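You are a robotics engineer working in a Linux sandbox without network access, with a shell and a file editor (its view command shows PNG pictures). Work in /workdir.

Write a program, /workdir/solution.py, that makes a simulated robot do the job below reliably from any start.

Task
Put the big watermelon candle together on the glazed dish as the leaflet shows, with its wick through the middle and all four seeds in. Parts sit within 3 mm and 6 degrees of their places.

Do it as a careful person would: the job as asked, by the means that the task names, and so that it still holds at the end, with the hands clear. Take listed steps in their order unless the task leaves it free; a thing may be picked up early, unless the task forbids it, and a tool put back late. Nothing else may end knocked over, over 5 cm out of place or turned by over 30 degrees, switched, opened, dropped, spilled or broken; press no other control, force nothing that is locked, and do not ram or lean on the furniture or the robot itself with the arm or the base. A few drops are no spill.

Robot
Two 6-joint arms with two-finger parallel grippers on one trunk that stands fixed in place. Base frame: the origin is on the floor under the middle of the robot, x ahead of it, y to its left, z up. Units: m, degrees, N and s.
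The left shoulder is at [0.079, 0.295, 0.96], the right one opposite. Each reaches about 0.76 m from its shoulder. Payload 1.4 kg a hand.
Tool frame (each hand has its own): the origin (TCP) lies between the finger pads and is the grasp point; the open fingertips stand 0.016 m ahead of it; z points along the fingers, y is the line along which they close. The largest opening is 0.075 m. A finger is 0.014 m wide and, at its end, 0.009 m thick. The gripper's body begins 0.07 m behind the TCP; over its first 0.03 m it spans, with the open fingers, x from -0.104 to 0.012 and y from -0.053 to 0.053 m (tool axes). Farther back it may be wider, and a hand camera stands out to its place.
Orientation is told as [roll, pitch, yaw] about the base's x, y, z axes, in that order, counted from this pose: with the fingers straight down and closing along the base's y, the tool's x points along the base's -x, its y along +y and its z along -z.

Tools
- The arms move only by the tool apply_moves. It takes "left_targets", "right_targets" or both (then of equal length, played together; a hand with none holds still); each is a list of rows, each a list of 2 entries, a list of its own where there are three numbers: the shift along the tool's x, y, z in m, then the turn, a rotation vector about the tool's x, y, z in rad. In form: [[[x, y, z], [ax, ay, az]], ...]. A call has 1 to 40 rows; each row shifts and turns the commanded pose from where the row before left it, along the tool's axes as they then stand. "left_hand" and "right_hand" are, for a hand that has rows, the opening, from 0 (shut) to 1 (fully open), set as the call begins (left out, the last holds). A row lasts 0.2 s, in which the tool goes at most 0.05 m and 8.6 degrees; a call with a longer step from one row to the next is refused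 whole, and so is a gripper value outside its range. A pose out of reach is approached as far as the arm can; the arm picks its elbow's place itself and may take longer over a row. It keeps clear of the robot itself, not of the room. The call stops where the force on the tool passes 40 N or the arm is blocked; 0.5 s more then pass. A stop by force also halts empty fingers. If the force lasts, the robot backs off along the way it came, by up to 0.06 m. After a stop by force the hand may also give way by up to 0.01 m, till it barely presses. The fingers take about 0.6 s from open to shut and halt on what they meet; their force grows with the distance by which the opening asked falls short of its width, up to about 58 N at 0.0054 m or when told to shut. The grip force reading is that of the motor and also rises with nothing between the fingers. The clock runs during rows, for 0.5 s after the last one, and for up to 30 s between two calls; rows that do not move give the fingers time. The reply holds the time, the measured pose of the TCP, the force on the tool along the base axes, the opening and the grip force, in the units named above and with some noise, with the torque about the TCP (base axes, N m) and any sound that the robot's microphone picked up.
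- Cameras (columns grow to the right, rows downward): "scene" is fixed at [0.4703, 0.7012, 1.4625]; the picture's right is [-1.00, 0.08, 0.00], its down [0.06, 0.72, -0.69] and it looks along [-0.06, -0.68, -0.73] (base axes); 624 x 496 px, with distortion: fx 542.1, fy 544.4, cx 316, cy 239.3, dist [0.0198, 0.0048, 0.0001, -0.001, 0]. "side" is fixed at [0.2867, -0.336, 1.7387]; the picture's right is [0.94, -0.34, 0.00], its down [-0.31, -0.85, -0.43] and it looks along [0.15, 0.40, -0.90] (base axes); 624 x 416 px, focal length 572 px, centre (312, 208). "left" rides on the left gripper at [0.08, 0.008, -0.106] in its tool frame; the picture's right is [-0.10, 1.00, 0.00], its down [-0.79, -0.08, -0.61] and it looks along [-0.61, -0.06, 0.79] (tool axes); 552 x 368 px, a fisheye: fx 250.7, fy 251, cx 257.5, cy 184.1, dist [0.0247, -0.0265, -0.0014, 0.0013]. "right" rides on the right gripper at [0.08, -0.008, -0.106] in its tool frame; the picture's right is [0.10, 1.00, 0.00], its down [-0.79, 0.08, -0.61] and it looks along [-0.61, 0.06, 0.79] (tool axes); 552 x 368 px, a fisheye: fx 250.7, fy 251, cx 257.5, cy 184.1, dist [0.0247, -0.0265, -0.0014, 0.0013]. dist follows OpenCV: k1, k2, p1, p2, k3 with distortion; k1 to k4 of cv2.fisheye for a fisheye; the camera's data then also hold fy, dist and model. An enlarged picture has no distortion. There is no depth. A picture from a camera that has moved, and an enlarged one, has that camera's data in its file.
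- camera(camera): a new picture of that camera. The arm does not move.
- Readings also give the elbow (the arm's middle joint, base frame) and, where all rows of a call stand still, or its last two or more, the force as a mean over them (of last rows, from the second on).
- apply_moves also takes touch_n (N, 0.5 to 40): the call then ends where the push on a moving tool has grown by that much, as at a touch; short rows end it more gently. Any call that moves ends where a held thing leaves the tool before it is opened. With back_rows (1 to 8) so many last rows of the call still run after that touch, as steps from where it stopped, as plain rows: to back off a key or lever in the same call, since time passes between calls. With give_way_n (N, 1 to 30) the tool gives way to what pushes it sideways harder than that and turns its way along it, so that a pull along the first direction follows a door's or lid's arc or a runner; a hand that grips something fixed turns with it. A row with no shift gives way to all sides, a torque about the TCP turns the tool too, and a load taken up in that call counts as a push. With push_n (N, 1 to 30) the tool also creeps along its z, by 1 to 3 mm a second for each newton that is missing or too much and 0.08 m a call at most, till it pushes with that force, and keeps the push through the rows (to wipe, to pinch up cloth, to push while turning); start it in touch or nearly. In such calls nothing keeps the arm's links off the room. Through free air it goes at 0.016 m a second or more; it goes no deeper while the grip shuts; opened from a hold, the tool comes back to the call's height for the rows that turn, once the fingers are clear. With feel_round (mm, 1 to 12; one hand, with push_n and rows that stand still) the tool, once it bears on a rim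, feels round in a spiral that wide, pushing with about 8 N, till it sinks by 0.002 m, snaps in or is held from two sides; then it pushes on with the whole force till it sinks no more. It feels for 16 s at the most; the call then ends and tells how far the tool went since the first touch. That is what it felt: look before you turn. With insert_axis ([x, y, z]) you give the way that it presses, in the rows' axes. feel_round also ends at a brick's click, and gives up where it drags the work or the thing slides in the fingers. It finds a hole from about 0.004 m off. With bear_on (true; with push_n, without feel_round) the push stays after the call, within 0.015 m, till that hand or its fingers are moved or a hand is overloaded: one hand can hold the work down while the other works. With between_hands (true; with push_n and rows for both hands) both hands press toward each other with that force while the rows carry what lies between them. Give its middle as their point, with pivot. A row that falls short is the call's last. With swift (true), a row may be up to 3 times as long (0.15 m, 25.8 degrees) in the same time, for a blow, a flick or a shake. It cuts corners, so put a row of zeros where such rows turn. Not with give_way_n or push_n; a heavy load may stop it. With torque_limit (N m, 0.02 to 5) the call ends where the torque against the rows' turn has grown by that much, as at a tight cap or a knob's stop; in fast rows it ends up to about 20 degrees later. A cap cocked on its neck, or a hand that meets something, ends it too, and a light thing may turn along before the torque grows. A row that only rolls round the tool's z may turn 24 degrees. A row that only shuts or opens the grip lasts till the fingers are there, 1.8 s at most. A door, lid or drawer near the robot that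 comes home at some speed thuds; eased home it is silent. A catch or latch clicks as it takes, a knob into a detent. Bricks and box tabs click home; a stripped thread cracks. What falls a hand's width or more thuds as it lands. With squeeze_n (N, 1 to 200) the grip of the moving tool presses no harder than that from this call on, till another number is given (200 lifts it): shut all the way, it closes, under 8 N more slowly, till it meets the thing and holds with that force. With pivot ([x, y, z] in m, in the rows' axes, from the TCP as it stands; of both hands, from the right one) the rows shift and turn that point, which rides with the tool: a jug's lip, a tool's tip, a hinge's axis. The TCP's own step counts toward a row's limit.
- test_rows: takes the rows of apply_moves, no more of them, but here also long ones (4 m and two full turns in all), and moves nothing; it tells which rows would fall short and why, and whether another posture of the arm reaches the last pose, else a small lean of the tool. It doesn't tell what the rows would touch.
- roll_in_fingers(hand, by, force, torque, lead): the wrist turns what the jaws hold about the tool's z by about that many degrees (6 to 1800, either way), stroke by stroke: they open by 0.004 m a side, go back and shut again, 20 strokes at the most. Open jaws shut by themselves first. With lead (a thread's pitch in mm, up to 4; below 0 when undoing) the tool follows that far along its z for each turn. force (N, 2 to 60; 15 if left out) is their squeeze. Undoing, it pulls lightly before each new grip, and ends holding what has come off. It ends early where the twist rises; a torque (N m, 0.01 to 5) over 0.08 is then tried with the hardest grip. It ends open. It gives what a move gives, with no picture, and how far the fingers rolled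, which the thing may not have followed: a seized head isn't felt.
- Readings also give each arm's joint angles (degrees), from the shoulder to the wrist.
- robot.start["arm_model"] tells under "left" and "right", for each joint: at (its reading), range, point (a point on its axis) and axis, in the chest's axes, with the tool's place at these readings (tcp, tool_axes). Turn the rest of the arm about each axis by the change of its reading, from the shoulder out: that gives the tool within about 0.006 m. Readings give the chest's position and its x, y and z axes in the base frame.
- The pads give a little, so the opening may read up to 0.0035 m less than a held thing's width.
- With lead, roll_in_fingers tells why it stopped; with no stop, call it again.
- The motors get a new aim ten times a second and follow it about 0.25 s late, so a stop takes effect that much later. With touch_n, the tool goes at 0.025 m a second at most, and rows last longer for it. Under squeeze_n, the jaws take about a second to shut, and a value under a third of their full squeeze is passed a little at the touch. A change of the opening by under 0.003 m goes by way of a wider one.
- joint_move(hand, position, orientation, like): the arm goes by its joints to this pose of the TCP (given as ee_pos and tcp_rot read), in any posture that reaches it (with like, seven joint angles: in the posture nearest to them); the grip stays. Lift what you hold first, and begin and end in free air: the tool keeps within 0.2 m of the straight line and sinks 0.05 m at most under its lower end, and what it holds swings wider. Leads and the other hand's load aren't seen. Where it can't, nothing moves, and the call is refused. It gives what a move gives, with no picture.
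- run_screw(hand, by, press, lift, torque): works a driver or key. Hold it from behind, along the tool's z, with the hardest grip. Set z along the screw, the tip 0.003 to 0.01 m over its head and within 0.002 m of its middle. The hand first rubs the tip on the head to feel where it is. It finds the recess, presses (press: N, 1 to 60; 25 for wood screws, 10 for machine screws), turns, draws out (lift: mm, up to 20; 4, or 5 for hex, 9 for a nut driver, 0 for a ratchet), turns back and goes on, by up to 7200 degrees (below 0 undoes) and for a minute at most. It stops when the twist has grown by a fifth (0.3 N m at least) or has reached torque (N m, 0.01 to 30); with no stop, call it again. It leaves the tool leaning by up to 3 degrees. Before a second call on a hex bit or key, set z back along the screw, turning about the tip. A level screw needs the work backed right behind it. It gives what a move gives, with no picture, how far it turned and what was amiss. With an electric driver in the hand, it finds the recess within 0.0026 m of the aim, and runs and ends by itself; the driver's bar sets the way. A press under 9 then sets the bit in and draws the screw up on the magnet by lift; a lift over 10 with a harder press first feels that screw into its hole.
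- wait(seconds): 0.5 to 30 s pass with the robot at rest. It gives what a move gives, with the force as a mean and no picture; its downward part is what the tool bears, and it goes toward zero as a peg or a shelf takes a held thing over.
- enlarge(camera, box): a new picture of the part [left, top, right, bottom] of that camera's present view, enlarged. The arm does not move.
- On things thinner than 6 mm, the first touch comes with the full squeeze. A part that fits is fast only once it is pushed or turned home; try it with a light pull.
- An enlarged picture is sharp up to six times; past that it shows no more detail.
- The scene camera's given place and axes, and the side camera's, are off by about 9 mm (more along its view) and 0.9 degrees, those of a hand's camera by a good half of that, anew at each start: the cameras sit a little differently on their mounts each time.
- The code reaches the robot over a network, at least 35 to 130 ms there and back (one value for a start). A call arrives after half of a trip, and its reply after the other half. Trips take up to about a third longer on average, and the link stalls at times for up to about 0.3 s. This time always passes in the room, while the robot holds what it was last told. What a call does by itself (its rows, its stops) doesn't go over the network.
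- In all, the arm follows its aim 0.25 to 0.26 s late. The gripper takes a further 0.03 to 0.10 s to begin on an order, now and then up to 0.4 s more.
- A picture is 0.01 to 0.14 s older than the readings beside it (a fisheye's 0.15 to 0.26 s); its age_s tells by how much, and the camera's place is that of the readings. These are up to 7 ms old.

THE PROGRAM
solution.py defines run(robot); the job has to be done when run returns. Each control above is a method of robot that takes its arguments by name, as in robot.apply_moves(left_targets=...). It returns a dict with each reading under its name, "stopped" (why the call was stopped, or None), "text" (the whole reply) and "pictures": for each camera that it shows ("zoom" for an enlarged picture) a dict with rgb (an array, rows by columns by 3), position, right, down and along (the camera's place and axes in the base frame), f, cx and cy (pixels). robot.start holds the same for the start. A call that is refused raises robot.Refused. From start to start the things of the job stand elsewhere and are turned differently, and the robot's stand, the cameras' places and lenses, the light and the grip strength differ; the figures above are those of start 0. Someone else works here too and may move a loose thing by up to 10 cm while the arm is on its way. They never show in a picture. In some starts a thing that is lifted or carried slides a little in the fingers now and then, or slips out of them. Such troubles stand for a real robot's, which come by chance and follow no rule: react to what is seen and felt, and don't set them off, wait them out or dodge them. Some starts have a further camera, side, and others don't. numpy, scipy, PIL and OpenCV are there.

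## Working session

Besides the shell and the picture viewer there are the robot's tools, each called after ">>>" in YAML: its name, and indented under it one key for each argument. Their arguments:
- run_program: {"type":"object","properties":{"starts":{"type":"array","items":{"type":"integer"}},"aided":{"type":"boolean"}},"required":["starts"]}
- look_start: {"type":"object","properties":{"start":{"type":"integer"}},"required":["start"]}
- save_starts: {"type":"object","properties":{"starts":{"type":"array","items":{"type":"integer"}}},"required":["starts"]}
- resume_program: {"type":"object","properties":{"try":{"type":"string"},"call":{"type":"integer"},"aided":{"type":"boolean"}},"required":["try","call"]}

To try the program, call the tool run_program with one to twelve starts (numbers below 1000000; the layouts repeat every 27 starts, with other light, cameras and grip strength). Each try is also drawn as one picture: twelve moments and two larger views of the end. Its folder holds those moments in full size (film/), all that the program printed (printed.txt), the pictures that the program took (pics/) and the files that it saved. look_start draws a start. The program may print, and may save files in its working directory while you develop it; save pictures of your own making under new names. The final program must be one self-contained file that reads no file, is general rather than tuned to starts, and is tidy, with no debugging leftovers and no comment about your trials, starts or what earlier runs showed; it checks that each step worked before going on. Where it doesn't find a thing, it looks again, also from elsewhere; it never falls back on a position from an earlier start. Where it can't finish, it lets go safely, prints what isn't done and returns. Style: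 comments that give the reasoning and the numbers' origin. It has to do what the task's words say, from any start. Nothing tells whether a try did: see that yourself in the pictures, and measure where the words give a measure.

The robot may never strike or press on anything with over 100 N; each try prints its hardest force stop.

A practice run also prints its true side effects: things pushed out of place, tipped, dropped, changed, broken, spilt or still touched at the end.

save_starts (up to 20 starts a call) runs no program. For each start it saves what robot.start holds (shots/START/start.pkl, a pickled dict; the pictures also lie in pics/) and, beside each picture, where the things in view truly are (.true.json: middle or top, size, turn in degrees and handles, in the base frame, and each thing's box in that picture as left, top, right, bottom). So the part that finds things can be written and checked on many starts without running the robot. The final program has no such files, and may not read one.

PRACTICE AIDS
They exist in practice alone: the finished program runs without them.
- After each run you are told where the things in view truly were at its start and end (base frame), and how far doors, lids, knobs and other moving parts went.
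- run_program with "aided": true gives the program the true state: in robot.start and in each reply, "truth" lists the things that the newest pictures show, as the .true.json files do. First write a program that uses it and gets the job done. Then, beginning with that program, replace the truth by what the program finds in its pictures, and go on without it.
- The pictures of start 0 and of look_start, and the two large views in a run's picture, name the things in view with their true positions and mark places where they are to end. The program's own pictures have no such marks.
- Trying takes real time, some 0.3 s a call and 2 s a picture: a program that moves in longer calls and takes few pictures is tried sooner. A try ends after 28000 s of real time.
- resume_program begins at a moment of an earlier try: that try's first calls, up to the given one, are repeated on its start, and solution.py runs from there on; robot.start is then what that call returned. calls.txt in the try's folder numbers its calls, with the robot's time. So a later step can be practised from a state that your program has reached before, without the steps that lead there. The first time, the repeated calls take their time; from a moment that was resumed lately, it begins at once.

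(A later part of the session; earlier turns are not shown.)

```bash
cd /workdir; cat src/c_*.py src/d_*.py
```

```text
# ---------------------------------------------------------------------------------------------
# Shapes. Sizes were measured on enlarged pictures; tables are in millimetres.
# ---------------------------------------------------------------------------------------------

TABLE_TOP, BOARD_TOP = 0.730, 0.739
# The following are counted from the middle of the board's top; the board is square to the robot.
BOARD_HALF = np.array([0.155, 0.350])
DISH_ON_BOARD = np.array([-0.050, 0.0, 0.0])
RACK_SOLID = box((-0.066, -0.034), (-0.307, -0.127), (0.0, 0.005))
TABLE_NEAR, TABLE_RIGHT, TABLE_LEFT = -0.183, -0.610, 0.415  # a wall stands at the right end
LEAFLET_FOOT, LEAFLET_HALF, LEAFLET_SLOPE = 0.195, 0.28, 60 * DEG  # the half includes its play
LEAFLET_LIP = 0.010  # its face would meet the table so far in front of where the wood is seen to end

# One finger's outline as the hand's camera sees it (tool axes, y from the pad outward): down its
# back to the tip, across the tip, and up the front edge of the pad.
FINGER_LINE = np.array([[5.9, 19.9, -40.1], [6.0, 8.2, -12.5], [5.8, 7.6, -9.9], [5.7, 3.0, 15.8],
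                        [6.2, 1.9, 16.0], [5.3, 0, 16.1], [-6.2, 0, 15.9], [-29.7, 0, -15.2]]) * MM
# Cuts through a finger from the tip up: z, its front and back x, and its thickness.
FINGER_CUTS = np.array([[16.1, -6.2, 6.1, 3.0], [-11, -26.5, 6.1, 7.8], [-66, -68, 6.5, 32]]) * MM
FINGER_TIP, TIP_HALF_WIDTH = 16 * MM, 6.2 * MM
GRIPPER_BODY = box((-0.104, 0.012), (-0.053, 0.053), (-0.100, -0.070))


def finger_edges(eye):
    """The edges of the fully open fingers."""
    edges = []
    for side in (1, -1):
        line = (FINGER_LINE + [0, MAX_OPENING / 2, 0]) * [1, side, 1]
        inside = np.array([0.006, side * MAX_OPENING / 2, -0.02])
        edges.append(Edge(line[:6], inside - [0, side * 2 * MM, 0], "dark", 0.7 * MM, False))
        edges.append(Edge(line[5:], inside + [0, side * 10 * MM, 0], "dark", 1.5 * MM, False))
    return edges


def gripper_solids(opening):
    """Convex pieces of the gripper that stand in the camera's view."""
    cuts = [box((front, back), (opening / 2, opening / 2 + thick), (z,))
            for z, front, back, thick in FINGER_CUTS]
    return [GRIPPER_BODY] + [np.vstack(cuts[i:i + 2]) * [1, side, 1]
                             for i in (0, 1) for side in (1, -1)]


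def gripper_balls(opening):
    """Balls that cover the gripper, its camera and the wrist: middles and radii."""
    finger = [(x, thick, z, thick) for z, thick, xs in (
        (13.5, 2.5, (-5, 0, 5)), (6, 4, (-10, -3, 3)), (-8, 6, (-20, -9, 2)),
        (-25, 10, (-32, -16, 0)), (-48, 16, (-48, -26, -4))) for x in xs]
    finger = np.array(finger) * MM + [0, opening / 2, 0, 0]
    body = [(x, y, -86, 25) for x in (-88, -60, -32, -4) for y in (-38, 0, 38)]
    body += [(87, 0, -118, 28), (40, 0, -115, 25), (-44, 0, -130, 48), (-44, 0, -185, 55)]
    balls = np.vstack([finger, finger * [1, -1, 1, 1], np.array(body) * MM])
    return balls[:, :3], balls[:, 3]


def lathe(profile):
    return np.vstack([circle(radius * MM, height * MM) for height, radius in profile])


def ring(radius, height, material, spacing=2.5 * MM):
    return Edge(circle(radius * MM, height * MM), [0, 0, height * MM], material, spacing)


class Shape:
    """A part's form in its own frame, whose origin is the middle of its underside.

    The fingertips reach 'depth' under its top: a little less than it will stand out of the
    candle, so that they stay clear when it goes in. 'seat' is the height of its underside in
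    the part that it goes on.
    """

    is_round = True
    lean = 0.0
    fallen = ()  # the attitudes in which it can lie on its side

    def __init__(self, name, material, solid, depth=0.0, seat=0.0):
        self.name, self.material, self.solid = name, material, solid
        self.depth, self.seat = depth * MM, seat * MM
        self.height, self.radius = solid[:, 2].max(), length(solid[:, :2]).max()
        self.middle = np.array([0, 0, self.height / 2])

    def edges(self, eye):
        return [outline(self.solid, eye, self.material, self.radius / 14)]

    def grips(self, closing):
        """Where fingers that close along this way across the axis hold it, and how wide it is."""
        return [(np.zeros(3), 2 * self.radius)]

    def lying_tilt(self, pose):
        """The tilt at which it is laid down after it was found fallen at the pose."""
        return tilt_of(pose)


class Shell(Shape):
    """A bowl too wide for the gripper, so it is held by the rim.

    Where the wall slopes inside, the bowl droops till that side lies nearly flat on the pad. So
    the fingers lean as much from the start.
    """

    def __init__(self, name, material, profile, hollow, lean, depth, seat):
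        super().__init__(name, material, lathe(profile), depth, seat)
        self.hollow = hollow * MM  # the inner radius where the fingertip bears on the wall
        self.lean = lean * DEG

    def grips(self, closing):
        return [(side * closing * (self.radius + self.hollow) / 2, self.radius - self.hollow)
                for side in (1, -1)]


class Pith(Shell):
    fallen = (spin("y", 72.6 * DEG),)  # on its cone

    def edges(self, eye):
        """Its flank is nearly as grey as the board, so the edges of its rim are used as well."""
        if eye[2] < self.height + 0.01:
            return super().edges(eye)
        near_rim = ring(35.8, 48, "pale")
        near_rim.only(np.sum(near_rim.outward * unit(eye - near_rim.points), 1) > 0.2)
        return super().edges(eye) + [near_rim, ring(30.7, 48, "pale").around_hollow()]


def mirrored(half, height):
    """A closed outline from the corners on its +y side."""
    half = np.array([(x, y, height) for x, y in half])
    return np.vstack([half, half[::-1] * [1, -1, 1]]) * MM


class Heart(Shape):
    POCKET = mirrored([(9.7, 1.6), (19.7, 5.4), (23.8, 5.4), (27.0, 2.2)], 53.5)
    POCKET_RADIUS = 18.35 * MM
    fallen = (spin("y", 74.7 * DEG),)  # on its cone

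    def pocket_edges(self):
        return [Edge(self.POCKET, self.POCKET.mean(0), "lit red", 1.5 * MM).around_hollow()
                .moved(spin("z", k * math.pi / 2)) for k in range(4)]


class Wick(Shape):
    STICK, DISC = 1.25 * MM, 9 * MM  # radii

    def edges(self, eye):
        stick = outline(lathe([(8, 1.25), (68, 1.25)]), eye, "pale", 2 * MM)
        return [ring(8.8, 0.6, "pale", 1.2 * MM), stick.only(stick.points[:, 2] > 0.012)]

    def grips(self, closing):
        return [(np.zeros(3), 2 * self.STICK)]

    def lying_tilt(self, pose):
        return math.pi / 2 + math.asin((self.DISC - self.STICK) / self.height)


class Seed(Shape):
    """A drop-shaped prism; x points to its tip, and it has two parallel flats behind its middle."""

    is_round = False
    FLATS = np.array([-2.8 * MM, 0, 0])
    # On a long flank, a flat, a bevel or its end, by the bearings of these faces.
    fallen = tuple(spin("y", 90 * DEG) @ spin("z", -face * DEG) for face in (69.4, 90, 135, 180))

    def edges(self, eye):
        """Seen from its tip, the glossy flanks mirror the ground: only its cap and tip are dark."""
        view = unit(eye - self.middle)
        pieces = [self.solid]
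        if view[0] > 0.2 and 0.36 * view[0] + 0.93 * abs(view[1]) < 0.33:  # along a flank's normal
            pieces = [self.solid[self.solid[:, 2] > 14 * MM], self.solid[self.solid[:, 0] > 6 * MM]]
        return [outline(points, eye, "dark", 0.5 * MM) for points in pieces]

    def grips(self, closing):
        across = self.solid @ closing
        middle = self.FLATS if abs(closing[1]) > 0.95 else closing * (across.max() + across.min()) / 2
        return [(middle, np.ptp(across))]


SEED_FLANK = np.array([(7.0, 0.56), (-1.6, 3.95), (-5.05, 3.95), (-7.3, 1.6)])
SEED_FACE = 0.78 * SEED_FLANK  # inside the chamfer

DISH = Shape("dish", "teal", lathe([(1, 60), (19.5, 78), (21, 75)]))
RIND = Shell("rind", "green", [(0, 28.2), (4, 31.5), (8, 35.4), (13, 38.4), (18, 40.7), (24, 43),
                               (30, 44), (36, 45), (43, 45), (44, 44)], 35.8, 12, 7, 9.5)
PITH = Pith("pith", "pale", [(0, 25.3), (35.7, 36.5), (47, 36.5), (48, 35.7)], 30.4, 0, 8, 7.0)
WICK = Wick("wick", "pale", lathe([(0, 9), (0.6, 9), (68, 1.25)]), 14, 6.0)
HEART = Heart("heart", "red", lathe([(0, 19.2), (34, 28.5), (52.6, 28.5), (53.5, 27.7)]), 9.5, 6.5)
SEED = Seed("seed", "dark", np.vstack([mirrored(SEED_FACE, 0), mirrored(SEED_FLANK, 1.4),
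                                       mirrored(SEED_FLANK, 14.6), mirrored(SEED_FACE, 16)]), 8, 47.0)


def leaflet_edges(eye):
    """Where the table's wood ends at the leaflet's foot."""
    return [Edge([[0, -0.15, 0], [0, 0.15, 0]], [-1.0, 0, 0], "wood", 5 * MM, False)]


def board_edges(eye):
    """The landmarks for the calibration: the board's rim and the rack on it."""
    edges = []
    half = BOARD_HALF - 0.5 * MM  # the top edge is eased
    for axis, side in itertools.product((0, 1), (1, -1)):
        ends = np.zeros((2, 3))
        ends[:, axis] = side * half[axis]
        ends[:, 1 - axis] = np.array([1, -1]) * (half[1 - axis] - 0.02)  # short of the corners
        edges.append(Edge(ends, np.zeros(3), "grey", 7 * MM, False))
    return edges + [outline(RACK_SOLID, eye, "wood", 8 * MM)]
# ---------------------------------------------------------------------------------------------
# An arm: its true pose from its readings, and moves that make up for its joints' friction
# ---------------------------------------------------------------------------------------------

class Calibration:
    """Learns from pictures of the board how an arm's true pose differs from the one read.

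    The unknowns are the six joints' zeros, the shoulder's pose, the tool's pose on the wrist,
    and how much each joint sags as it turns. USUAL and SPREAD are their means and standard
    deviations on this kind of robot.
    """

    UNITS = np.array([DEG] * 6 + ([MM] * 3 + [DEG] * 3) * 2 + [0.01] * 6)
    USUAL = UNITS * [0, 0, 0.5, 0, 0, 0, 0, 0, -7.6, 0, -0.95, 0, -1.1, 0, -4.5, 0, -0.15, 0,
                     -0.12, 0, -0.68, -0.77, -1.06, 0]
    SPREAD = UNITS * [1, 1, 1, 2.8, 2.8, 3.2, 18, 18, 6, 0.4, 0.5, 0.2, 0.8, 0.8, 0.6, 0.15, 0.15,
                      0.2, 0.2, 0.3, 0.3, 0.3, 0.3, 0.2]
    USUAL_JOINTS = np.array([0, 0.6, 1.3, 1.0, 0, 0])  # the sag is counted from here
    LEFT_OVER = np.array([0.45 * MM] * 3 + [0.08 * DEG] * 3)  # what the unknowns don't explain

    def __init__(self, hand, mount):
        self.hand, self.mount = hand, mount
        self.sights = []
        self.errors, self.covariance = self.USUAL, np.diag(self.SPREAD ** 2)
        self.terms = self._terms(self.errors)

    def _terms(self, errors):
        root = shift(*arm_root(self.hand))
        return (errors[:6] - errors[18:] * self.USUAL_JOINTS, 1 + errors[18:],
                root @ offset(errors[6:12]) @ inverse(root), offset(errors[12:18]))

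    def tool(self, q, errors=None):
        zeros, gains, shoulder, wrist = self.terms if errors is None else self._terms(errors)
        return shoulder @ tool_at(self.hand, q * gains + zeros) @ wrist

    def joints(self, tool):
        zeros, gains, shoulder, wrist = self.terms
        q = joints_for(self.hand, inverse(shoulder) @ tool @ inverse(wrist))
        return None if q is None else (q - zeros) / gains

    def _linear(self, q):
        """How the camera's pose goes with the unknowns, and its covariance beyond them."""
        slopes = jacobian(lambda errors: self.tool(q, errors) @ self.mount, self.errors)
        lever = np.eye(6)
        lever[:3, 3:] = np.cross(np.eye(3), self.tool(q)[:3, :3] @ self.mount[:3, 3]).T
        return slopes, lever @ np.diag(self.LEFT_OVER ** 2) @ lever.T

    def doubt(self, q):
        """The covariance of the camera's pose at these readings."""
        slopes, noise = self._linear(q)
        return slopes @ self.covariance @ slopes.T + noise

    def add(self, q, camera, information):
        """Takes in that the camera was seen to be at this pose; odd sights come to count less."""
        self.sights.append((q, camera, information))
        linear = [self._linear(sight[0]) for sight in self.sights]
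        for round_no in range(3):
            weight = np.diag(self.SPREAD ** -2)
            pull = weight @ (self.USUAL - self.errors)
            for (q, camera, information), (slopes, noise) in zip(self.sights, linear):
                miss = gap(self.tool(q) @ self.mount, camera)
                trust = information @ np.linalg.inv(np.eye(6) + noise @ information)
                if round_no:
                    trust = trust / (1 + miss @ trust @ miss / 30)
                weight = weight + slopes.T @ trust @ slopes
                pull = pull + slopes.T @ trust @ miss
            self.covariance = np.linalg.inv(weight)
            self.errors = self.errors + self.covariance @ pull
            self.terms = self._terms(self.errors)


class Arm:
    # A joint moves only while its command leads it by so much, upward or downward (friction
    # over stiffness), and then comes to rest with this scatter.
    LEADS = np.array([[0.55, 1.55, 0.9, 1.15, 1.05, 0.85],
                      [-0.55, -2.05, -1.2, -1.3, -1.1, -0.85]]) * DEG
    # The shoulder's grow with its load: by so much for each metre that the hand is past 0.4 m.
    SHOULDER_LEADS = np.array([2.6, -4.3]) * DEG
    SCATTER = np.array([0.1, 0.14, 0.15, 0.18, 0.1, 0.1]) * DEG
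    RUN_UP = 0.7 * DEG  # over less than this, a joint either sticks or jumps too far
    BACKLASH = np.array([0.03, 0.0, 0.0, 0.07, 0.06, 0.04]) * DEG  # to either side
    JOINT_SETS = [list(joints) for count in range(1, 7)
                  for joints in itertools.combinations(range(6), count)]

    def __init__(self, robot, hand):
        self.robot, self.hand = robot, hand
        self.aim = self._read_tool(robot.start)  # the commanded pose, from which rows go on
        self.q = joints_for(hand, self.aim)      # the motors' angles
        self.links = self.q                      # the same less the backlash
        self.leads = self.LEADS.copy()
        self.opening = robot.start[hand + "_gripper_width"]
        self.angles = robot.start[hand + "_joint angles"]
        self.lens = robot.start["pictures"][hand]
        self.calibration = Calibration(hand, inverse(self.aim) @ camera_pose(self.lens))
        self.grey = np.full(3, 135.0)  # the board's colour in this camera
        self.held, self.in_hand = None, None  # the part held, and its pose in the tool's frame
        self.empty_below = 0.0                # the opening that tells that the part is gone

    def _read_tool(self, reply):
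        pose = shift(*reply[self.hand + "_ee_pos"])
        pose[:3, :3] = Rotation.from_euler("xyz", reply[self.hand + "_tcp_rot"], True).as_matrix()
        return pose @ FINGERS_DOWN

    @property
    def tool(self):
        return self.calibration.tool(self.links)

    @property
    def camera(self):
        return self.tool @ self.calibration.mount

    # Moving

    def _call(self, rows, **options):
        self._take(self.robot.apply_moves(**{self.hand + "_targets": rows}, **options))

    def _take(self, reply):
        self.angles = reply[self.hand + "_joint angles"]
        q = joints_for(self.hand, self._read_tool(reply))
        self.q = self.q if q is None else q
        self.links = np.clip(self.links, self.q - self.BACKLASH, self.q + self.BACKLASH)
        self.opening = reply[self.hand + "_gripper_width"]
        stopped = reply["stopped"] or "out of reach" in reply["text"] and "out of reach"
        if stopped:
            self.aim = self._read_tool(reply)  # after a stop, rows go on from near the tool
        if self.held and self.opening < self.empty_below:
            part = self.drop()
            raise Trouble(f"the {part.shape.name} slipped out of the fingers")
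        if stopped:
            raise Trouble(f"the {self.hand} arm was stopped: {stopped}")

    def drop(self):
        """Notes that the part has left the fingers and is somewhere below."""
        part, self.held = self.held, None
        part.pose, part.lost = self.tool @ self.in_hand, True
        return part

    def _command(self, commands):
        """Sends joint commands as rows, within the limits of a row and of a call."""
        poses = [self.aim]
        for q in commands:
            last, pose = poses[-1], tool_at(self.hand, q)
            step = gap(last, pose)
            count = 1 + int(max(length(step[:3]) / 0.048, length(step[3:]) / (8.3 * DEG)))
            poses += [nudged(last, step * k / count) for k in range(1, count + 1)]
        for first in range(1, len(poses), 40):
            rows = []
            for pose in poses[first:first + 40]:
                # Rounded here as the robot would, so that both keep the same aim.
                step = np.round(gap(np.eye(4), inverse(self.aim) @ pose), 4)
                self.aim = self.aim @ offset(step)
                rows.append([step[:3].tolist(), step[3:].tolist()])
            self._call(rows)

    def _lead(self, q, way):
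        """How far the command has to be ahead at q for the joints to turn that way, or to rest."""
        leads = self.leads.copy()
        hand = carry(tool_at(self.hand, q), [-0.03, 0, -0.12]) - arm_root(self.hand)
        leads[:, 1] += self.SHOULDER_LEADS * (length(hand[:2]) - 0.4)
        return leads.mean(0) + way * (leads[0] - leads[1]) / 2

    def _leg(self, start, end, shares):
        """Commands from start to end that lead every joint the way that it turns."""
        way = np.sign(end - start) * (np.abs(end - start) > 1e-5)
        return [q + self._lead(q, way) for q in start + np.outer([0, *shares, 1], end - start)]

    def _land(self, commands, start, end, learning):
        """Lets the arm catch up and takes the lead off. The miss tells what the leads now are."""
        self._command(commands + [commands[-1], end + self._lead(end, 0)])
        for joint in np.flatnonzero(np.abs(end - start) > 0.9 * self.RUN_UP):
            miss = np.clip(end[joint] - self.q[joint], -0.6 * DEG, 0.6 * DEG)
            shares = np.roll([1, 0.4], int(end[joint] < start[joint]))  # less for the other way
            self.leads[:, joint] += learning[joint] * miss * shares
        self.leads = np.clip(self.leads, self.LEADS - 1 * DEG, self.LEADS + 1 * DEG)

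    def take_aim(self):
        """Sets the command anew, as the aim kept here drifts from the robot's over many rows."""
        pose = tool_at(self.hand, self.q)
        angles = Rotation.from_matrix((pose @ FINGERS_DOWN)[:3, :3]).as_euler("xyz", True)
        order = {"ee_pos": pose[:3, 3].round(4).tolist(), "tcp_rot": angles.round(1).tolist()}
        try:
            reply = self.robot.joint_move(hand=self.hand, position=order["ee_pos"],
                                          orientation=order["tcp_rot"], like=self.angles)
        except self.robot.Refused:
            return
        self.aim = self._read_tool({f"{self.hand}_{name}": value for name, value in order.items()})
        self._take(reply)

    def glide(self, end):
        """A move by the joints at some 0.13 m or 28 degrees a second, eased at both ends."""
        start = self.q
        step = gap(tool_at(self.hand, start), tool_at(self.hand, end))
        count = 3 + int(max(length(step[:3]) / 0.026, np.abs(end - start).max() / (5.5 * DEG),
                            length(step[3:]) / (5.5 * DEG)))
        speeds = np.minimum(1.0, np.minimum(0.4 * np.arange(1, count + 1),
                                            0.15 * 2.5 ** np.arange(count)[::-1]))
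        self._land(self._leg(start, end, np.cumsum(speeds) / speeds.sum()), start, end, np.full(6, 0.15))
        if np.abs(self.q - end).max() > 2.5 * DEG:  # eight times the usual miss
            raise Trouble(f"the {self.hand} arm does not follow its command")

    def joints(self, goal):
        q = self.calibration.joints(goal)
        if q is None or (q < JOINT_LOW).any() or (q > JOINT_HIGH).any():
            raise Trouble(f"the {self.hand} arm does not reach")
        return q

    def miss(self, goal, point, tolerance):
        """How far a point of the tool, and its turn, are off the goal, in tolerances."""
        return length(gap(self.tool @ shift(*point), goal @ shift(*point)) / tolerance)

    def step(self, goal, point, tolerance, free=True):
        """A short, straight move with the joints that promise the least miss.

        Each joint that moves adds its scatter, so those with little to mend are left at rest.
        In free air, a joint with only a little to do first goes back for a run-up.
        """
        wanted = self.joints(goal) - self.links
        slopes = jacobian(lambda q: self.calibration.tool(q) @ shift(*point), self.links + wanted)
        lifts, slopes = slopes[2], slopes / tolerance[:, None]
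        scatter = (self.SCATTER * length(slopes.T)) ** 2
        best, turns = math.inf, None
        for joints in self.JOINT_SETS:
            these = np.linalg.lstsq(slopes[:, joints], slopes @ wanted, rcond=None)[0]
            left = np.sum((slopes[:, joints] @ these - slopes @ wanted) ** 2) + scatter[joints].sum()
            if left < best:
                best, turns = left, np.zeros(6)
                turns[joints] = these
        short = (turns != 0) & (np.abs(turns) < self.RUN_UP) & free
        # A run-up that changes the height starts from above.
        way = np.where(short & (np.abs(lifts) > 0.12), -np.sign(lifts), np.sign(turns))
        end = np.where(turns != 0, self.links + turns + way * self.BACKLASH, self.q)
        start = np.where(short, end - way * self.RUN_UP, self.q)
        commands = self._leg(self.q, start, [1]) if short.any() else []
        if short.any():
            self.links = np.where(short, start, self.links)
        # Joints land best when they slow down to under a degree a second.
        left, farthest = [0.0], max(np.abs(end - start).max(), 1e-6)
        while left[0] < farthest:
            left.insert(0, left[0] + np.clip(0.35 * left[0], 0.16 * DEG, 1.5 * DEG))
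        commands += self._leg(start, end, 1 - np.array(left[1:]) / farthest)
        # On the way down among things, the shoulder's miss may come from a touch.
        self._land(commands, start, end, 0.35 * np.array([1, free or turns[1] < 0, 1, 1, 1, 1]))

    def settle(self, goal, point, tolerance, tries=7):
        """Steps toward the goal till the miss is within the tolerance, eased with each try."""
        for done in range(tries):
            if self.miss(goal, point, tolerance) < 1 + 0.1 * done:
                return
            self.step(goal, point, tolerance)
        if self.miss(goal, point, tolerance) > 2.5:
            raise Trouble(f"the {self.hand} arm does not come to its aim")

    def rise(self, height):
        """Straight up from among things, so without run-ups."""
        self.step(raised(self.tool, height), (0, 0, FINGER_TIP), tolerance_of(0.7, 4, 2), free=False)

    def press(self):
        """Lets the shoulder sink by a degree, a few newtons' worth; tells if the hand is borne."""
        start, end = self.q, self.q + 1.1 * DEG * SHOULDER
        self._land(self._leg(start, end, np.arange(1, 7) / 7), start, end, np.zeros(6))
        return self.q[1] - start[1] < 0.4 * DEG

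    def open_to(self, width, squeeze=200.0):
        still = [[0.0] * 3, [0.0] * 3]
        self._call([still] * 3, squeeze_n=squeeze,
                   **{self.hand + "_hand": min(1.0, width / MAX_OPENING)})

    # Seeing

    def _picture(self, data, masked=True):
        solids = gripper_solids(self.opening) if masked else []
        return Picture(data, self.camera, self.grey).without(
            [carry(self.tool, solid) for solid in solids], 0.6 * MM)

    def look(self):
        return self._picture(self.robot.camera(camera=self.hand)["pictures"][self.hand])

    def zoom(self, points, margin, masked=True):
        """An enlarged picture of a square of the view that takes in the points."""
        view = Picture(self.lens, self.camera, self.grey)
        pixels = np.clip(view.pixels(points), 0, view.size)
        low, high = pixels.min(0), pixels.max(0)
        side = (high - low).max() + 2 * margin * view.scale_at(np.mean(points, 0))
        side = int(np.clip(side, 92, 360))  # at 92 pixels it is enlarged the full six times
        corner = np.clip((low + high - side) / 2, 0, view.size - side).astype(int)
        reply = self.robot.enlarge(camera=self.hand, box=corner.tolist() + (corner + side).tolist())
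        return self._picture(reply["pictures"]["zoom"], masked)


def tolerance_of(across, height, turn):
    """Six tolerances or standard deviations from millimetres and degrees."""
    return np.array([across * MM] * 2 + [height * MM] + [turn * DEG] * 3)
```

```bash
cd /workdir; cat src/e_*.py src/f_*.py
```

```text
# ---------------------------------------------------------------------------------------------
# What stands where
# ---------------------------------------------------------------------------------------------

PARKING = {hand: shift(0.28, 0.38 * side, 1.0) @ tool_turn(0, 8 * DEG) for hand, side in SIDE.items()}


class Part:
    def __init__(self, shape, pose):
        self.shape, self.pose = shape, pose
        self.base = None      # the part that it sits on, once it is in the candle
        self.checked = False  # whether the pose has been measured, not only spotted
        self.lost = False     # whether it is no longer at the pose
        self.pockets_known = False

    @property
    def solid(self):
        return carry(self.pose, self.shape.solid)

    @property
    def middle(self):
        return carry(self.pose, self.shape.middle)

    @property
    def top(self):
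        return self.solid[:, 2].max()

    def is_in(self, other):
        return self.base is not None and (self.base is other or self.base.is_in(other))

    def posts(self):
        """Upright cylinders that cover it: x, y, radius and top."""
        shape = self.shape
        radius = 2 * MM if shape is WICK else shape.radius
        if self.lost:  # anywhere within the 10 cm by which it may have been moved
            return [(*self.middle[:2], radius + 0.1, BOARD_TOP + max(shape.height, 2 * radius))]
        if is_upright(self.pose):
            return [(*carry(self.pose, [0, 0, shape.height])[:2], radius, self.top)]
        axis = carry(self.pose, np.linspace([0, 0, 0], [0, 0, shape.height], 7))
        return [(x, y, radius, min(z + radius, self.top)) for x, y, z in axis]


def is_upright(pose):
    """A part across the board's edge leans by some degrees; one that has fallen, by far more."""
    return tilt_of(pose) < 15 * DEG


def beyond(sideways, upward):
    """The distance to a block, from those to its side and its top; below zero inside."""
    return (np.hypot(np.maximum(sideways, 0), np.maximum(upward, 0))
            + np.minimum(np.maximum(sideways, upward), 0))


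class Room:
    def __init__(self, board):
        self.board = board                            # the middle of the board's top
        self.leaflet = shift(*board + [LEAFLET_FOOT, 0, TABLE_TOP - BOARD_TOP])  # its foot's line
        self.dish = Part(DISH, shift(*board + DISH_ON_BOARD))
        self.parts = [self.dish]

    def level_at(self, points):
        """The height of the board or the table under the points."""
        on_board = (np.abs(points[..., :2] - self.board[:2]) < BOARD_HALF).all(-1)
        return np.where(on_board, BOARD_TOP, TABLE_TOP)

    def posts(self, but=None, lost=True):
        return np.array([post for part in self.parts if part is not but and (lost or not part.lost)
                         for post in part.posts()])

    def off_rack(self, points):
        corners = RACK_SOLID[:, :2] + self.board[:2]
        return np.maximum(corners.min(0) - points[..., :2], points[..., :2] - corners.max(0)).max(-1)

    def bright_lines(self):
        """Solids round the furniture's edges that shine like a wick."""
        (x, y), thin = BOARD_HALF, np.array([-2.5, 2.5]) * MM
        rim = [box(side * x + thin, (low, low + y / 2), thin) for side in (1, -1)
               for low in np.arange(-2, 2) * y / 2]
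        rim += [box((-x, x), side * y + thin, thin) for side in (1, -1)]
        foot = [box((-LEAFLET_LIP, 0.002), (low, low + 0.14), (0, 0.008)) for low in np.arange(-2, 2) * 0.14]
        return ([solid + self.board for solid in rim + [RACK_SOLID]]
                + [carry(self.leaflet, solid) for solid in foot])

    def clearance(self, points, posts):
        """Each point's distance to the furniture and the posts."""
        local, z = points - self.board, points[:, 2]
        x, y, up = carry(inverse(self.leaflet), points).T
        off_leaflet = np.maximum(up * math.cos(LEAFLET_SLOPE)
                                 - (x + LEAFLET_LIP) * math.sin(LEAFLET_SLOPE),
                                 np.abs(y) - LEAFLET_HALF)
        off_posts = beyond(length(points[:, None, :2] - posts[:, :2]) - posts[:, 2],
                           z[:, None] - posts[:, 3])
        return np.minimum.reduce([
            z - TABLE_TOP, beyond((np.abs(local[:, :2]) - BOARD_HALF).max(1), local[:, 2]),
            beyond(self.off_rack(points), local[:, 2] - RACK_SOLID[:, 2].max()), off_leaflet,
            local[:, 1] - TABLE_RIGHT, off_posts.min(1)])

    def free_places(self, part):
        """Well spread places on the board with room for the part and the fingers round it."""
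        reach = part.shape.radius if is_upright(part.pose) else part.shape.height / 2 + 0.01
        limit = BOARD_HALF - reach - 0.012
        places = box(*(np.arange(-half, half, 0.012) for half in limit), (0,)) + self.board
        posts = self.posts(but=part)
        room = np.minimum((length(places[:, None, :2] - posts[:, :2]) - posts[:, 2]).min(1),
                          self.off_rack(places) + 0.01)
        places = places[room > reach + 0.024]
        far = [length(places[:, :2] - arm_root(hand)[:2]) for hand in SIDE]
        # Some that both arms reach, and some at each arm's best distance.
        chosen = []
        for cost, count in ((np.maximum(*far), 4), (abs(far[0] - 0.38), 2), (abs(far[1] - 0.38), 2)):
            cost = cost + 0.1 * length(places - part.middle)
            for _ in range(count):
                apart = [i for i in np.argsort(cost)
                         if all(length(places[i] - other) > 0.05 for other in chosen)]
                chosen += [places[i] for i in apart[:1]]
        return chosen


# ---------------------------------------------------------------------------------------------
# Choosing holds and ways
# ---------------------------------------------------------------------------------------------

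HEADINGS = np.arange(24) * 15 * DEG
PITCH_STEP, STEEPEST = 7.5 * DEG, 54 * DEG
FINGER_ROOM = 8 * MM  # between each open finger and the part
LET_GO = 4 * MM       # how far each finger opens to let go
# Nearer than this to the stand that carries the arms, or to what is on it, rows fall short.
STAND_FRONT, STAND_TOP, TRUNK_FRONT = 0.17, 0.875, 0.12
HOVER = 12 * MM       # how far the fingertips stay over a part while the camera checks it


def lowest_tip(tool):
    return carry(tool, box((-TIP_HALF_WIDTH, TIP_HALF_WIDTH), (0,), (FINGER_TIP,)))[:, 2].min()


def standing_at(place, turn, shape):
    """The pose with this attitude in which the shape rests with its middle over the place."""
    pose = turn.copy()
    pose[:3, 3] = place - carry(turn, shape.middle) + turn[:3, 3]
    return raised(pose, place[2] - carry(pose, shape.solid)[:, 2].min())


def is_parked(arm):
    return length(gap(arm.tool, PARKING[arm.hand])[:3]) < 0.06


class Hold:
    """A way to hold a part. Only an exact hold leaves it so that it can go into the candle."""

    def __init__(self, arm, grip, width, style, exact, cost):
        self.arm, self.grip, self.width = arm, grip, width  # grip: the tool in the part's frame
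        self.style, self.exact, self.cost = style, exact, cost
        self.opening = min(MAX_OPENING, width + 2 * FINGER_ROOM)


class Planner:
    """Weighs moves in the room as it stands, leaving out the part that is to be moved."""

    DETOUR = 5.0  # what putting a part down on the way costs, in the units of strain()

    def __init__(self, room, arms, part=None):
        self.room, self.arms, self.part = room, arms, part
        self.posts = room.posts(but=part)
        self.known = {}

    def clearance(self, arm, tool, opening, load=None):
        """The least distance of the gripper, and the points of its load, from anything."""
        middles, radii = gripper_balls(opening)
        if load is not None:
            middles, radii = np.vstack([middles, load]), np.append(radii, np.zeros(len(load)))
        points = carry(tool, middles)
        other = carry(PARKING["left" if arm.hand == "right" else "right"], [-0.02, 0, -0.1])
        free = np.minimum(self.room.clearance(points, self.posts), length(points - other) - 0.15)
        q = arm.calibration.joints(tool) if tool[0, 3] < 0.4 else None
        if q is not None:  # the robot keeps clear of itself by the pose that it reads
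            x, _, z = carry(tool_at(arm.hand, q), middles).T
            free = np.minimum.reduce([free, beyond(x - STAND_FRONT, z - STAND_TOP), x - TRUNK_FRONT])
        return (free - radii).min()

    @staticmethod
    def joint_strain(arm, tool):
        """Grows toward the joints' limits and a straight elbow, where leads find no room."""
        q = arm.calibration.joints(tool)
        if q is None:
            return math.inf
        margins = np.minimum(q - JOINT_LOW, JOINT_HIGH - q) / DEG - [0, 0, 12, 0, 0, 0]
        if margins.min() < 4:
            return math.inf
        return np.sum((np.maximum(0, [12, 12, 28, 12, 12, 12] - margins) / [6, 6, 14, 6, 6, 6]) ** 2)

    def strain(self, arm, tool, opening, rise):
        """The cost of coming down by the rise to this pose; 1 is a small drawback."""
        key = (arm.hand, round(opening, 3), round(rise, 2), (np.round(tool, 4) + 0.0).tobytes())
            cost = self.joint_strain(arm, tool)
            if cost < math.inf:
                cost = max(cost, self.joint_strain(arm, raised(tool, rise + 0.005)))
            if cost < math.inf:
                # The pose itself may be tight by design; a little higher it should not be.
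                tight, above = (self.clearance(arm, raised(tool, up), opening) for up in (0, 5 * MM))
                lean = math.acos(min(1.0, -tool[2, 2]))
                cost += ((max(0, 5 * MM - above) / (2 * MM)) ** 2 + (lean / (28 * DEG)) ** 2
                         if tight > 0 else math.inf)
            self.known[key] = cost

    # Holds

    @staticmethod
    def grip(heading, pitch, point, tip_height, lean=0.0):
        """The tool's pose in a part's frame with the pads on the line up from the point."""
        tool = tool_turn(heading, pitch)
        # The fingertips lean toward the part's axis.
        tool = nudged(tool, np.append(np.zeros(3), lean * np.cross(UP, unit(point))))
        # The middle of the pad's area on the part moves to its back edge as the tool leans.
        tool[:3, 3] = point - carry(tool, [3 * MM * math.sin(pitch), 0, 12.5 * MM])
        return raised(tool, tip_height - lowest_tip(tool))

    def _grips(self, shape, pose):
        """Grips across the part's axis: the grip, its width, its style, and if it is exact."""
        upright = is_upright(pose)
        if upright:
            headings = HEADINGS - (bearing(pose[:, 0]) if shape.is_round else 0)
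            depths = [shape.depth]
        else:  # the fingers close along the one level line across the axis
            level = np.cross(UP, pose[:3, 2]) @ pose[:3, :3]
            headings = bearing(level) + np.array([-90, 90]) * DEG
            depths = [k * shape.depth for k in (1, 2, 3) if k * shape.depth < 0.65 * shape.height]
        for heading, notch in itertools.product(headings, range(-20, 21)):
            turn = tool_turn(heading, notch * PITCH_STEP)
            if (pose @ turn)[2, 2] > -math.cos(STEEPEST):
                continue
            exact = upright and (shape.is_round or abs(turn[1, 1]) > 0.99)
            for side, (point, width) in enumerate(shape.grips(turn[:3, 1])):
                for depth in depths:
                    yield (self.grip(heading, notch * PITCH_STEP, point, shape.height - depth,
                                     shape.lean), width, (notch, side), exact)

    def _rough_grips(self, shape, pose):
        """Grips at the middle of a fallen part from any side, only to bring it nearer."""
        solid = carry(pose, shape.solid)
        for heading, notch in itertools.product(HEADINGS[::2], range(7)):
            closing = tool_turn(heading, 0)[:3, 1]
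            across, middle = solid @ closing, carry(pose, shape.middle)
            if shape is not WICK and np.ptp(across) < MAX_OPENING - 12 * MM:
                middle += closing * ((across.max() + across.min()) / 2 - middle @ closing)
                tool = self.grip(heading, notch * PITCH_STEP, middle, middle[2] - 6 * MM)
                yield inverse(pose) @ tool, np.ptp(across), None, False

    def holds(self, shape, pose, only_exact=False):
        """The holds that can be taken of a shape at this pose, the best first."""
        grips = list(self._grips(shape, pose))
        if not is_upright(pose):
            grips += self._rough_grips(shape, pose)
        top, holds = carry(pose, shape.solid)[:, 2].max(), []
        for grip, width, style, exact in grips:
            if only_exact and not exact:
                continue
            tool, cost = pose @ grip, 0.0 if exact else 1.0 if style else 3.0
            if not is_upright(pose):
                # Low things are taken with the fingertips just over the ground.
                lift = self.room.level_at(tool[:3, 3]) + 1 * MM - lowest_tip(tool)
                if lift > 6 * MM:
                    continue
                tool, cost = raised(tool, max(lift, 0)), cost + max(lift, 0) / (3 * MM)
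            for arm in self.arms:
                hold = Hold(arm, inverse(pose) @ tool, width, style, exact, cost)
                hold.cost += self.strain(arm, tool, hold.opening, top + HOVER - lowest_tip(tool))
                if hold.cost < math.inf:
                    holds.append(hold)
        holds.sort(key=lambda hold: hold.cost)
        if shape.is_round and is_upright(pose):  # here the headings differ in little but their cost
            seen = collections.Counter()
            holds = [hold for hold in holds if not seen.update([(hold.arm, hold.style)])
                     and seen[hold.arm, hold.style] <= 2]
        return holds

    # Transfers

    def _best(self, holds, ends, rise, weight=1.0, limit=math.inf):
        """The cheapest (cost, hold, end) of the holds and the (pose, cost) ends."""
        best = (limit, None, None)
        for hold, (end, cost) in itertools.product(holds, ends):
            cost += hold.cost
            if cost < best[0]:
                cost += weight * self.strain(hold.arm, end @ hold.grip, hold.width + 2 * LET_GO, rise)
                if cost < best[0]:
                    best = (cost, hold, end)
        return best

    def finish(self, pose, goals, rise):
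        """Straight into the candle, where strain counts double as it needs the finest aim."""
        holds = self.holds(self.part.shape, pose, only_exact=True) if is_upright(pose) else []
        return self._best(holds, goals(pose), rise, 2.0)

    def _turned(self, place, attitude):
        return [standing_at(place, spin("z", turn) @ attitude, self.part.shape) for turn in HEADINGS]

    @staticmethod
    def _tilted(pose, tilt):
        """The pose's attitude, tipped in its own upright plane till it has the tilt."""
        axis = unit(np.cross(UP, pose[:3, 2]))
        return nudged(pose, np.append(np.zeros(3), axis * (tilt - tilt_of(pose))))

    def _erect(self, pose, place):
        holds = [hold for hold in self.holds(self.part.shape, pose) if hold.style]
        return self._best(holds, [(end, 0) for end in self._turned(place, self._tilted(pose, 0))], HOVER)

    def transfer(self, goals, rise):
        """The next move of the part: the hold, the pose to take it to, and if that is a goal.

        goals(pose) lists the (pose, cost) ends in the candle for the part at that pose, which are
        come down to by the rise. A part that no single hold takes there, or only a poor one, is
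        first put down where it can be taken better.
        """
        shape, pose = self.part.shape, self.part.pose
        cost, hold, end = self.finish(pose, goals, rise)
        if cost < self.DETOUR + 3:
            return hold, end, True
        holds, places, ends = self.holds(shape, pose), self.room.free_places(self.part), []
        for place in places:
            onward = None
            for stop in self._turned(place, self._tilted(pose, 0)):
                if onward is None or not shape.is_round:
                    onward = self.finish(stop, goals, rise)[0]
                # Where the candle is not reached from there either, a further stop will follow.
                ends.append((stop, self.DETOUR + min(onward, 30 + 20 * length(place - self.room.board))))
        detour = self._best([each for each in holds if each.style], ends, HOVER, limit=cost)
        if detour[1] is None and hold is None and not is_upright(pose):
            # It can't be stood up from where it is: lay it down where and how it can be.
            lying = self._tilted(pose, shape.lying_tilt(pose))
            ends = [(stop, self._erect(stop, place)[0]) for place in places[::2]
                    for stop in self._turned(place, lying)[::2]]
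            detour = self._best(holds, ends, HOVER)
        if detour[1] is not None:
            return detour[1], detour[2], False
        if hold is None:
            raise Trouble(f"there is no way to take the {shape.name}")
        return hold, end, True

    def aside(self, arm):
        """Where the part in the arm's fingers is best put down, as it is or standing."""
        shape, pose = self.part.shape, arm.tool @ arm.in_hand
        hold = Hold(arm, inverse(arm.in_hand), arm.opening, None, False, 0.0)
        attitudes = [(self._tilted(pose, 0), 0), (self._tilted(pose, shape.lying_tilt(pose)), 20)]
        ends = [(end, cost) for place in self.room.free_places(self.part)
                for attitude, cost in attitudes for end in self._turned(place, attitude)]
        end = self._best([hold], ends, HOVER)[2]
        if end is None:
            raise Trouble(f"there is no place to put the {shape.name} down")
        return end

    # Ways

    def viewpoints(self, point, distance, count, tried):
        """Arms and poses that look at a point from different sides, the easiest first.

        With the point on the tool's axis, the camera sees it clear of the fingers.
        """
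        options = []
        for arm, heading, pitch in itertools.product(self.arms, HEADINGS[::2], (0, 15, 30, 45, 60)):
            tool = shift(*point) @ tool_turn(heading, pitch * DEG) @ shift(z=-distance)
            cost = self.strain(arm, tool, MAX_OPENING, 0) + 4 * length(gap(arm.tool, tool) * [1, 1, 1, .1, .1, .1])
            if cost < math.inf and self.clearance(arm, tool, MAX_OPENING) > 0.015:
                options.append((cost + is_parked(arm), arm, tool))
        eyes = [camera[:3, 3] for camera in tried]
        for _, arm, tool in sorted(options, key=lambda option: option[0]):
            eye = (tool @ arm.calibration.mount)[:3, 3]
            if len(eyes) < count + len(tried) and all(length(eye - other) > 0.1 for other in eyes):
                eyes.append(eye)
                yield arm, tool

    @staticmethod
    def _via(arm, tool, height, pull):
        """Joints for about this pose at a height, drawn toward the shoulder as far as is needed."""
        inward = unit((arm_root(arm.hand) - tool[:3, 3]) * [1, 1, 0])
        for more in np.arange(0, 0.2, 0.005):
            q = arm.calibration.joints(shift(*inward * (pull + more)) @ raised(tool, height - tool[2, 3]))
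            if q is not None and q[2] > JOINT_LOW[2] + 14 * DEG:
                return np.clip(q, JOINT_LOW + 4 * DEG, JOINT_HIGH - 4 * DEG)
        return None

    def route(self, arm, goal, opening):
        """Joint angles to pass on the lowest way to the goal that keeps 2 cm from everything.

        Low, because a part that slips out of the fingers should not fall far.
        """
        load = None
        if arm.held:
            solid = arm.held.shape.solid
            load = carry(arm.in_hand, solid[::6 if len(solid) > 50 else 1])

        def room_along(start, end):
            shares = np.linspace(0, 1, 2 + int(np.abs(end - start).max() / (2 * DEG)))
            return min(self.clearance(arm, arm.calibration.tool(start + share * (end - start)),
                                      opening, load) for share in shares)

        start, end = arm.links, arm.joints(goal)
        at_start, at_end = room_along(start, start), room_along(end, end)
        if np.abs(end - start).max() < 3 * DEG and room_along(start, end) > 3 * MM:
            return [end]
        if room_along(start, end) > 0.025:
            return [end]
        heights = np.arange(min(arm.tool[2, 3], goal[2, 3]) + 0.015, 1.06, 0.015)
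        for pull, height in sorted(itertools.product((0, 0.04, 0.09), heights), key=sum):
            vias = [self._via(arm, tool, max(height, tool[2, 3]), pull) for tool in (arm.tool, goal)]
            if (vias[0] is not None and vias[1] is not None and room_along(*vias) > 0.02
                    and room_along(start, vias[0]) > min(at_start, 0.01) - 4 * MM
                    and room_along(vias[1], end) > min(at_end, 0.01) - 4 * MM):
                return [q for q, near in zip(vias, (start, end))
                        if np.abs(q - near).max() > 0.5 * DEG] + [end]
        raise Trouble(f"there is no free way for the {arm.hand} arm")
```

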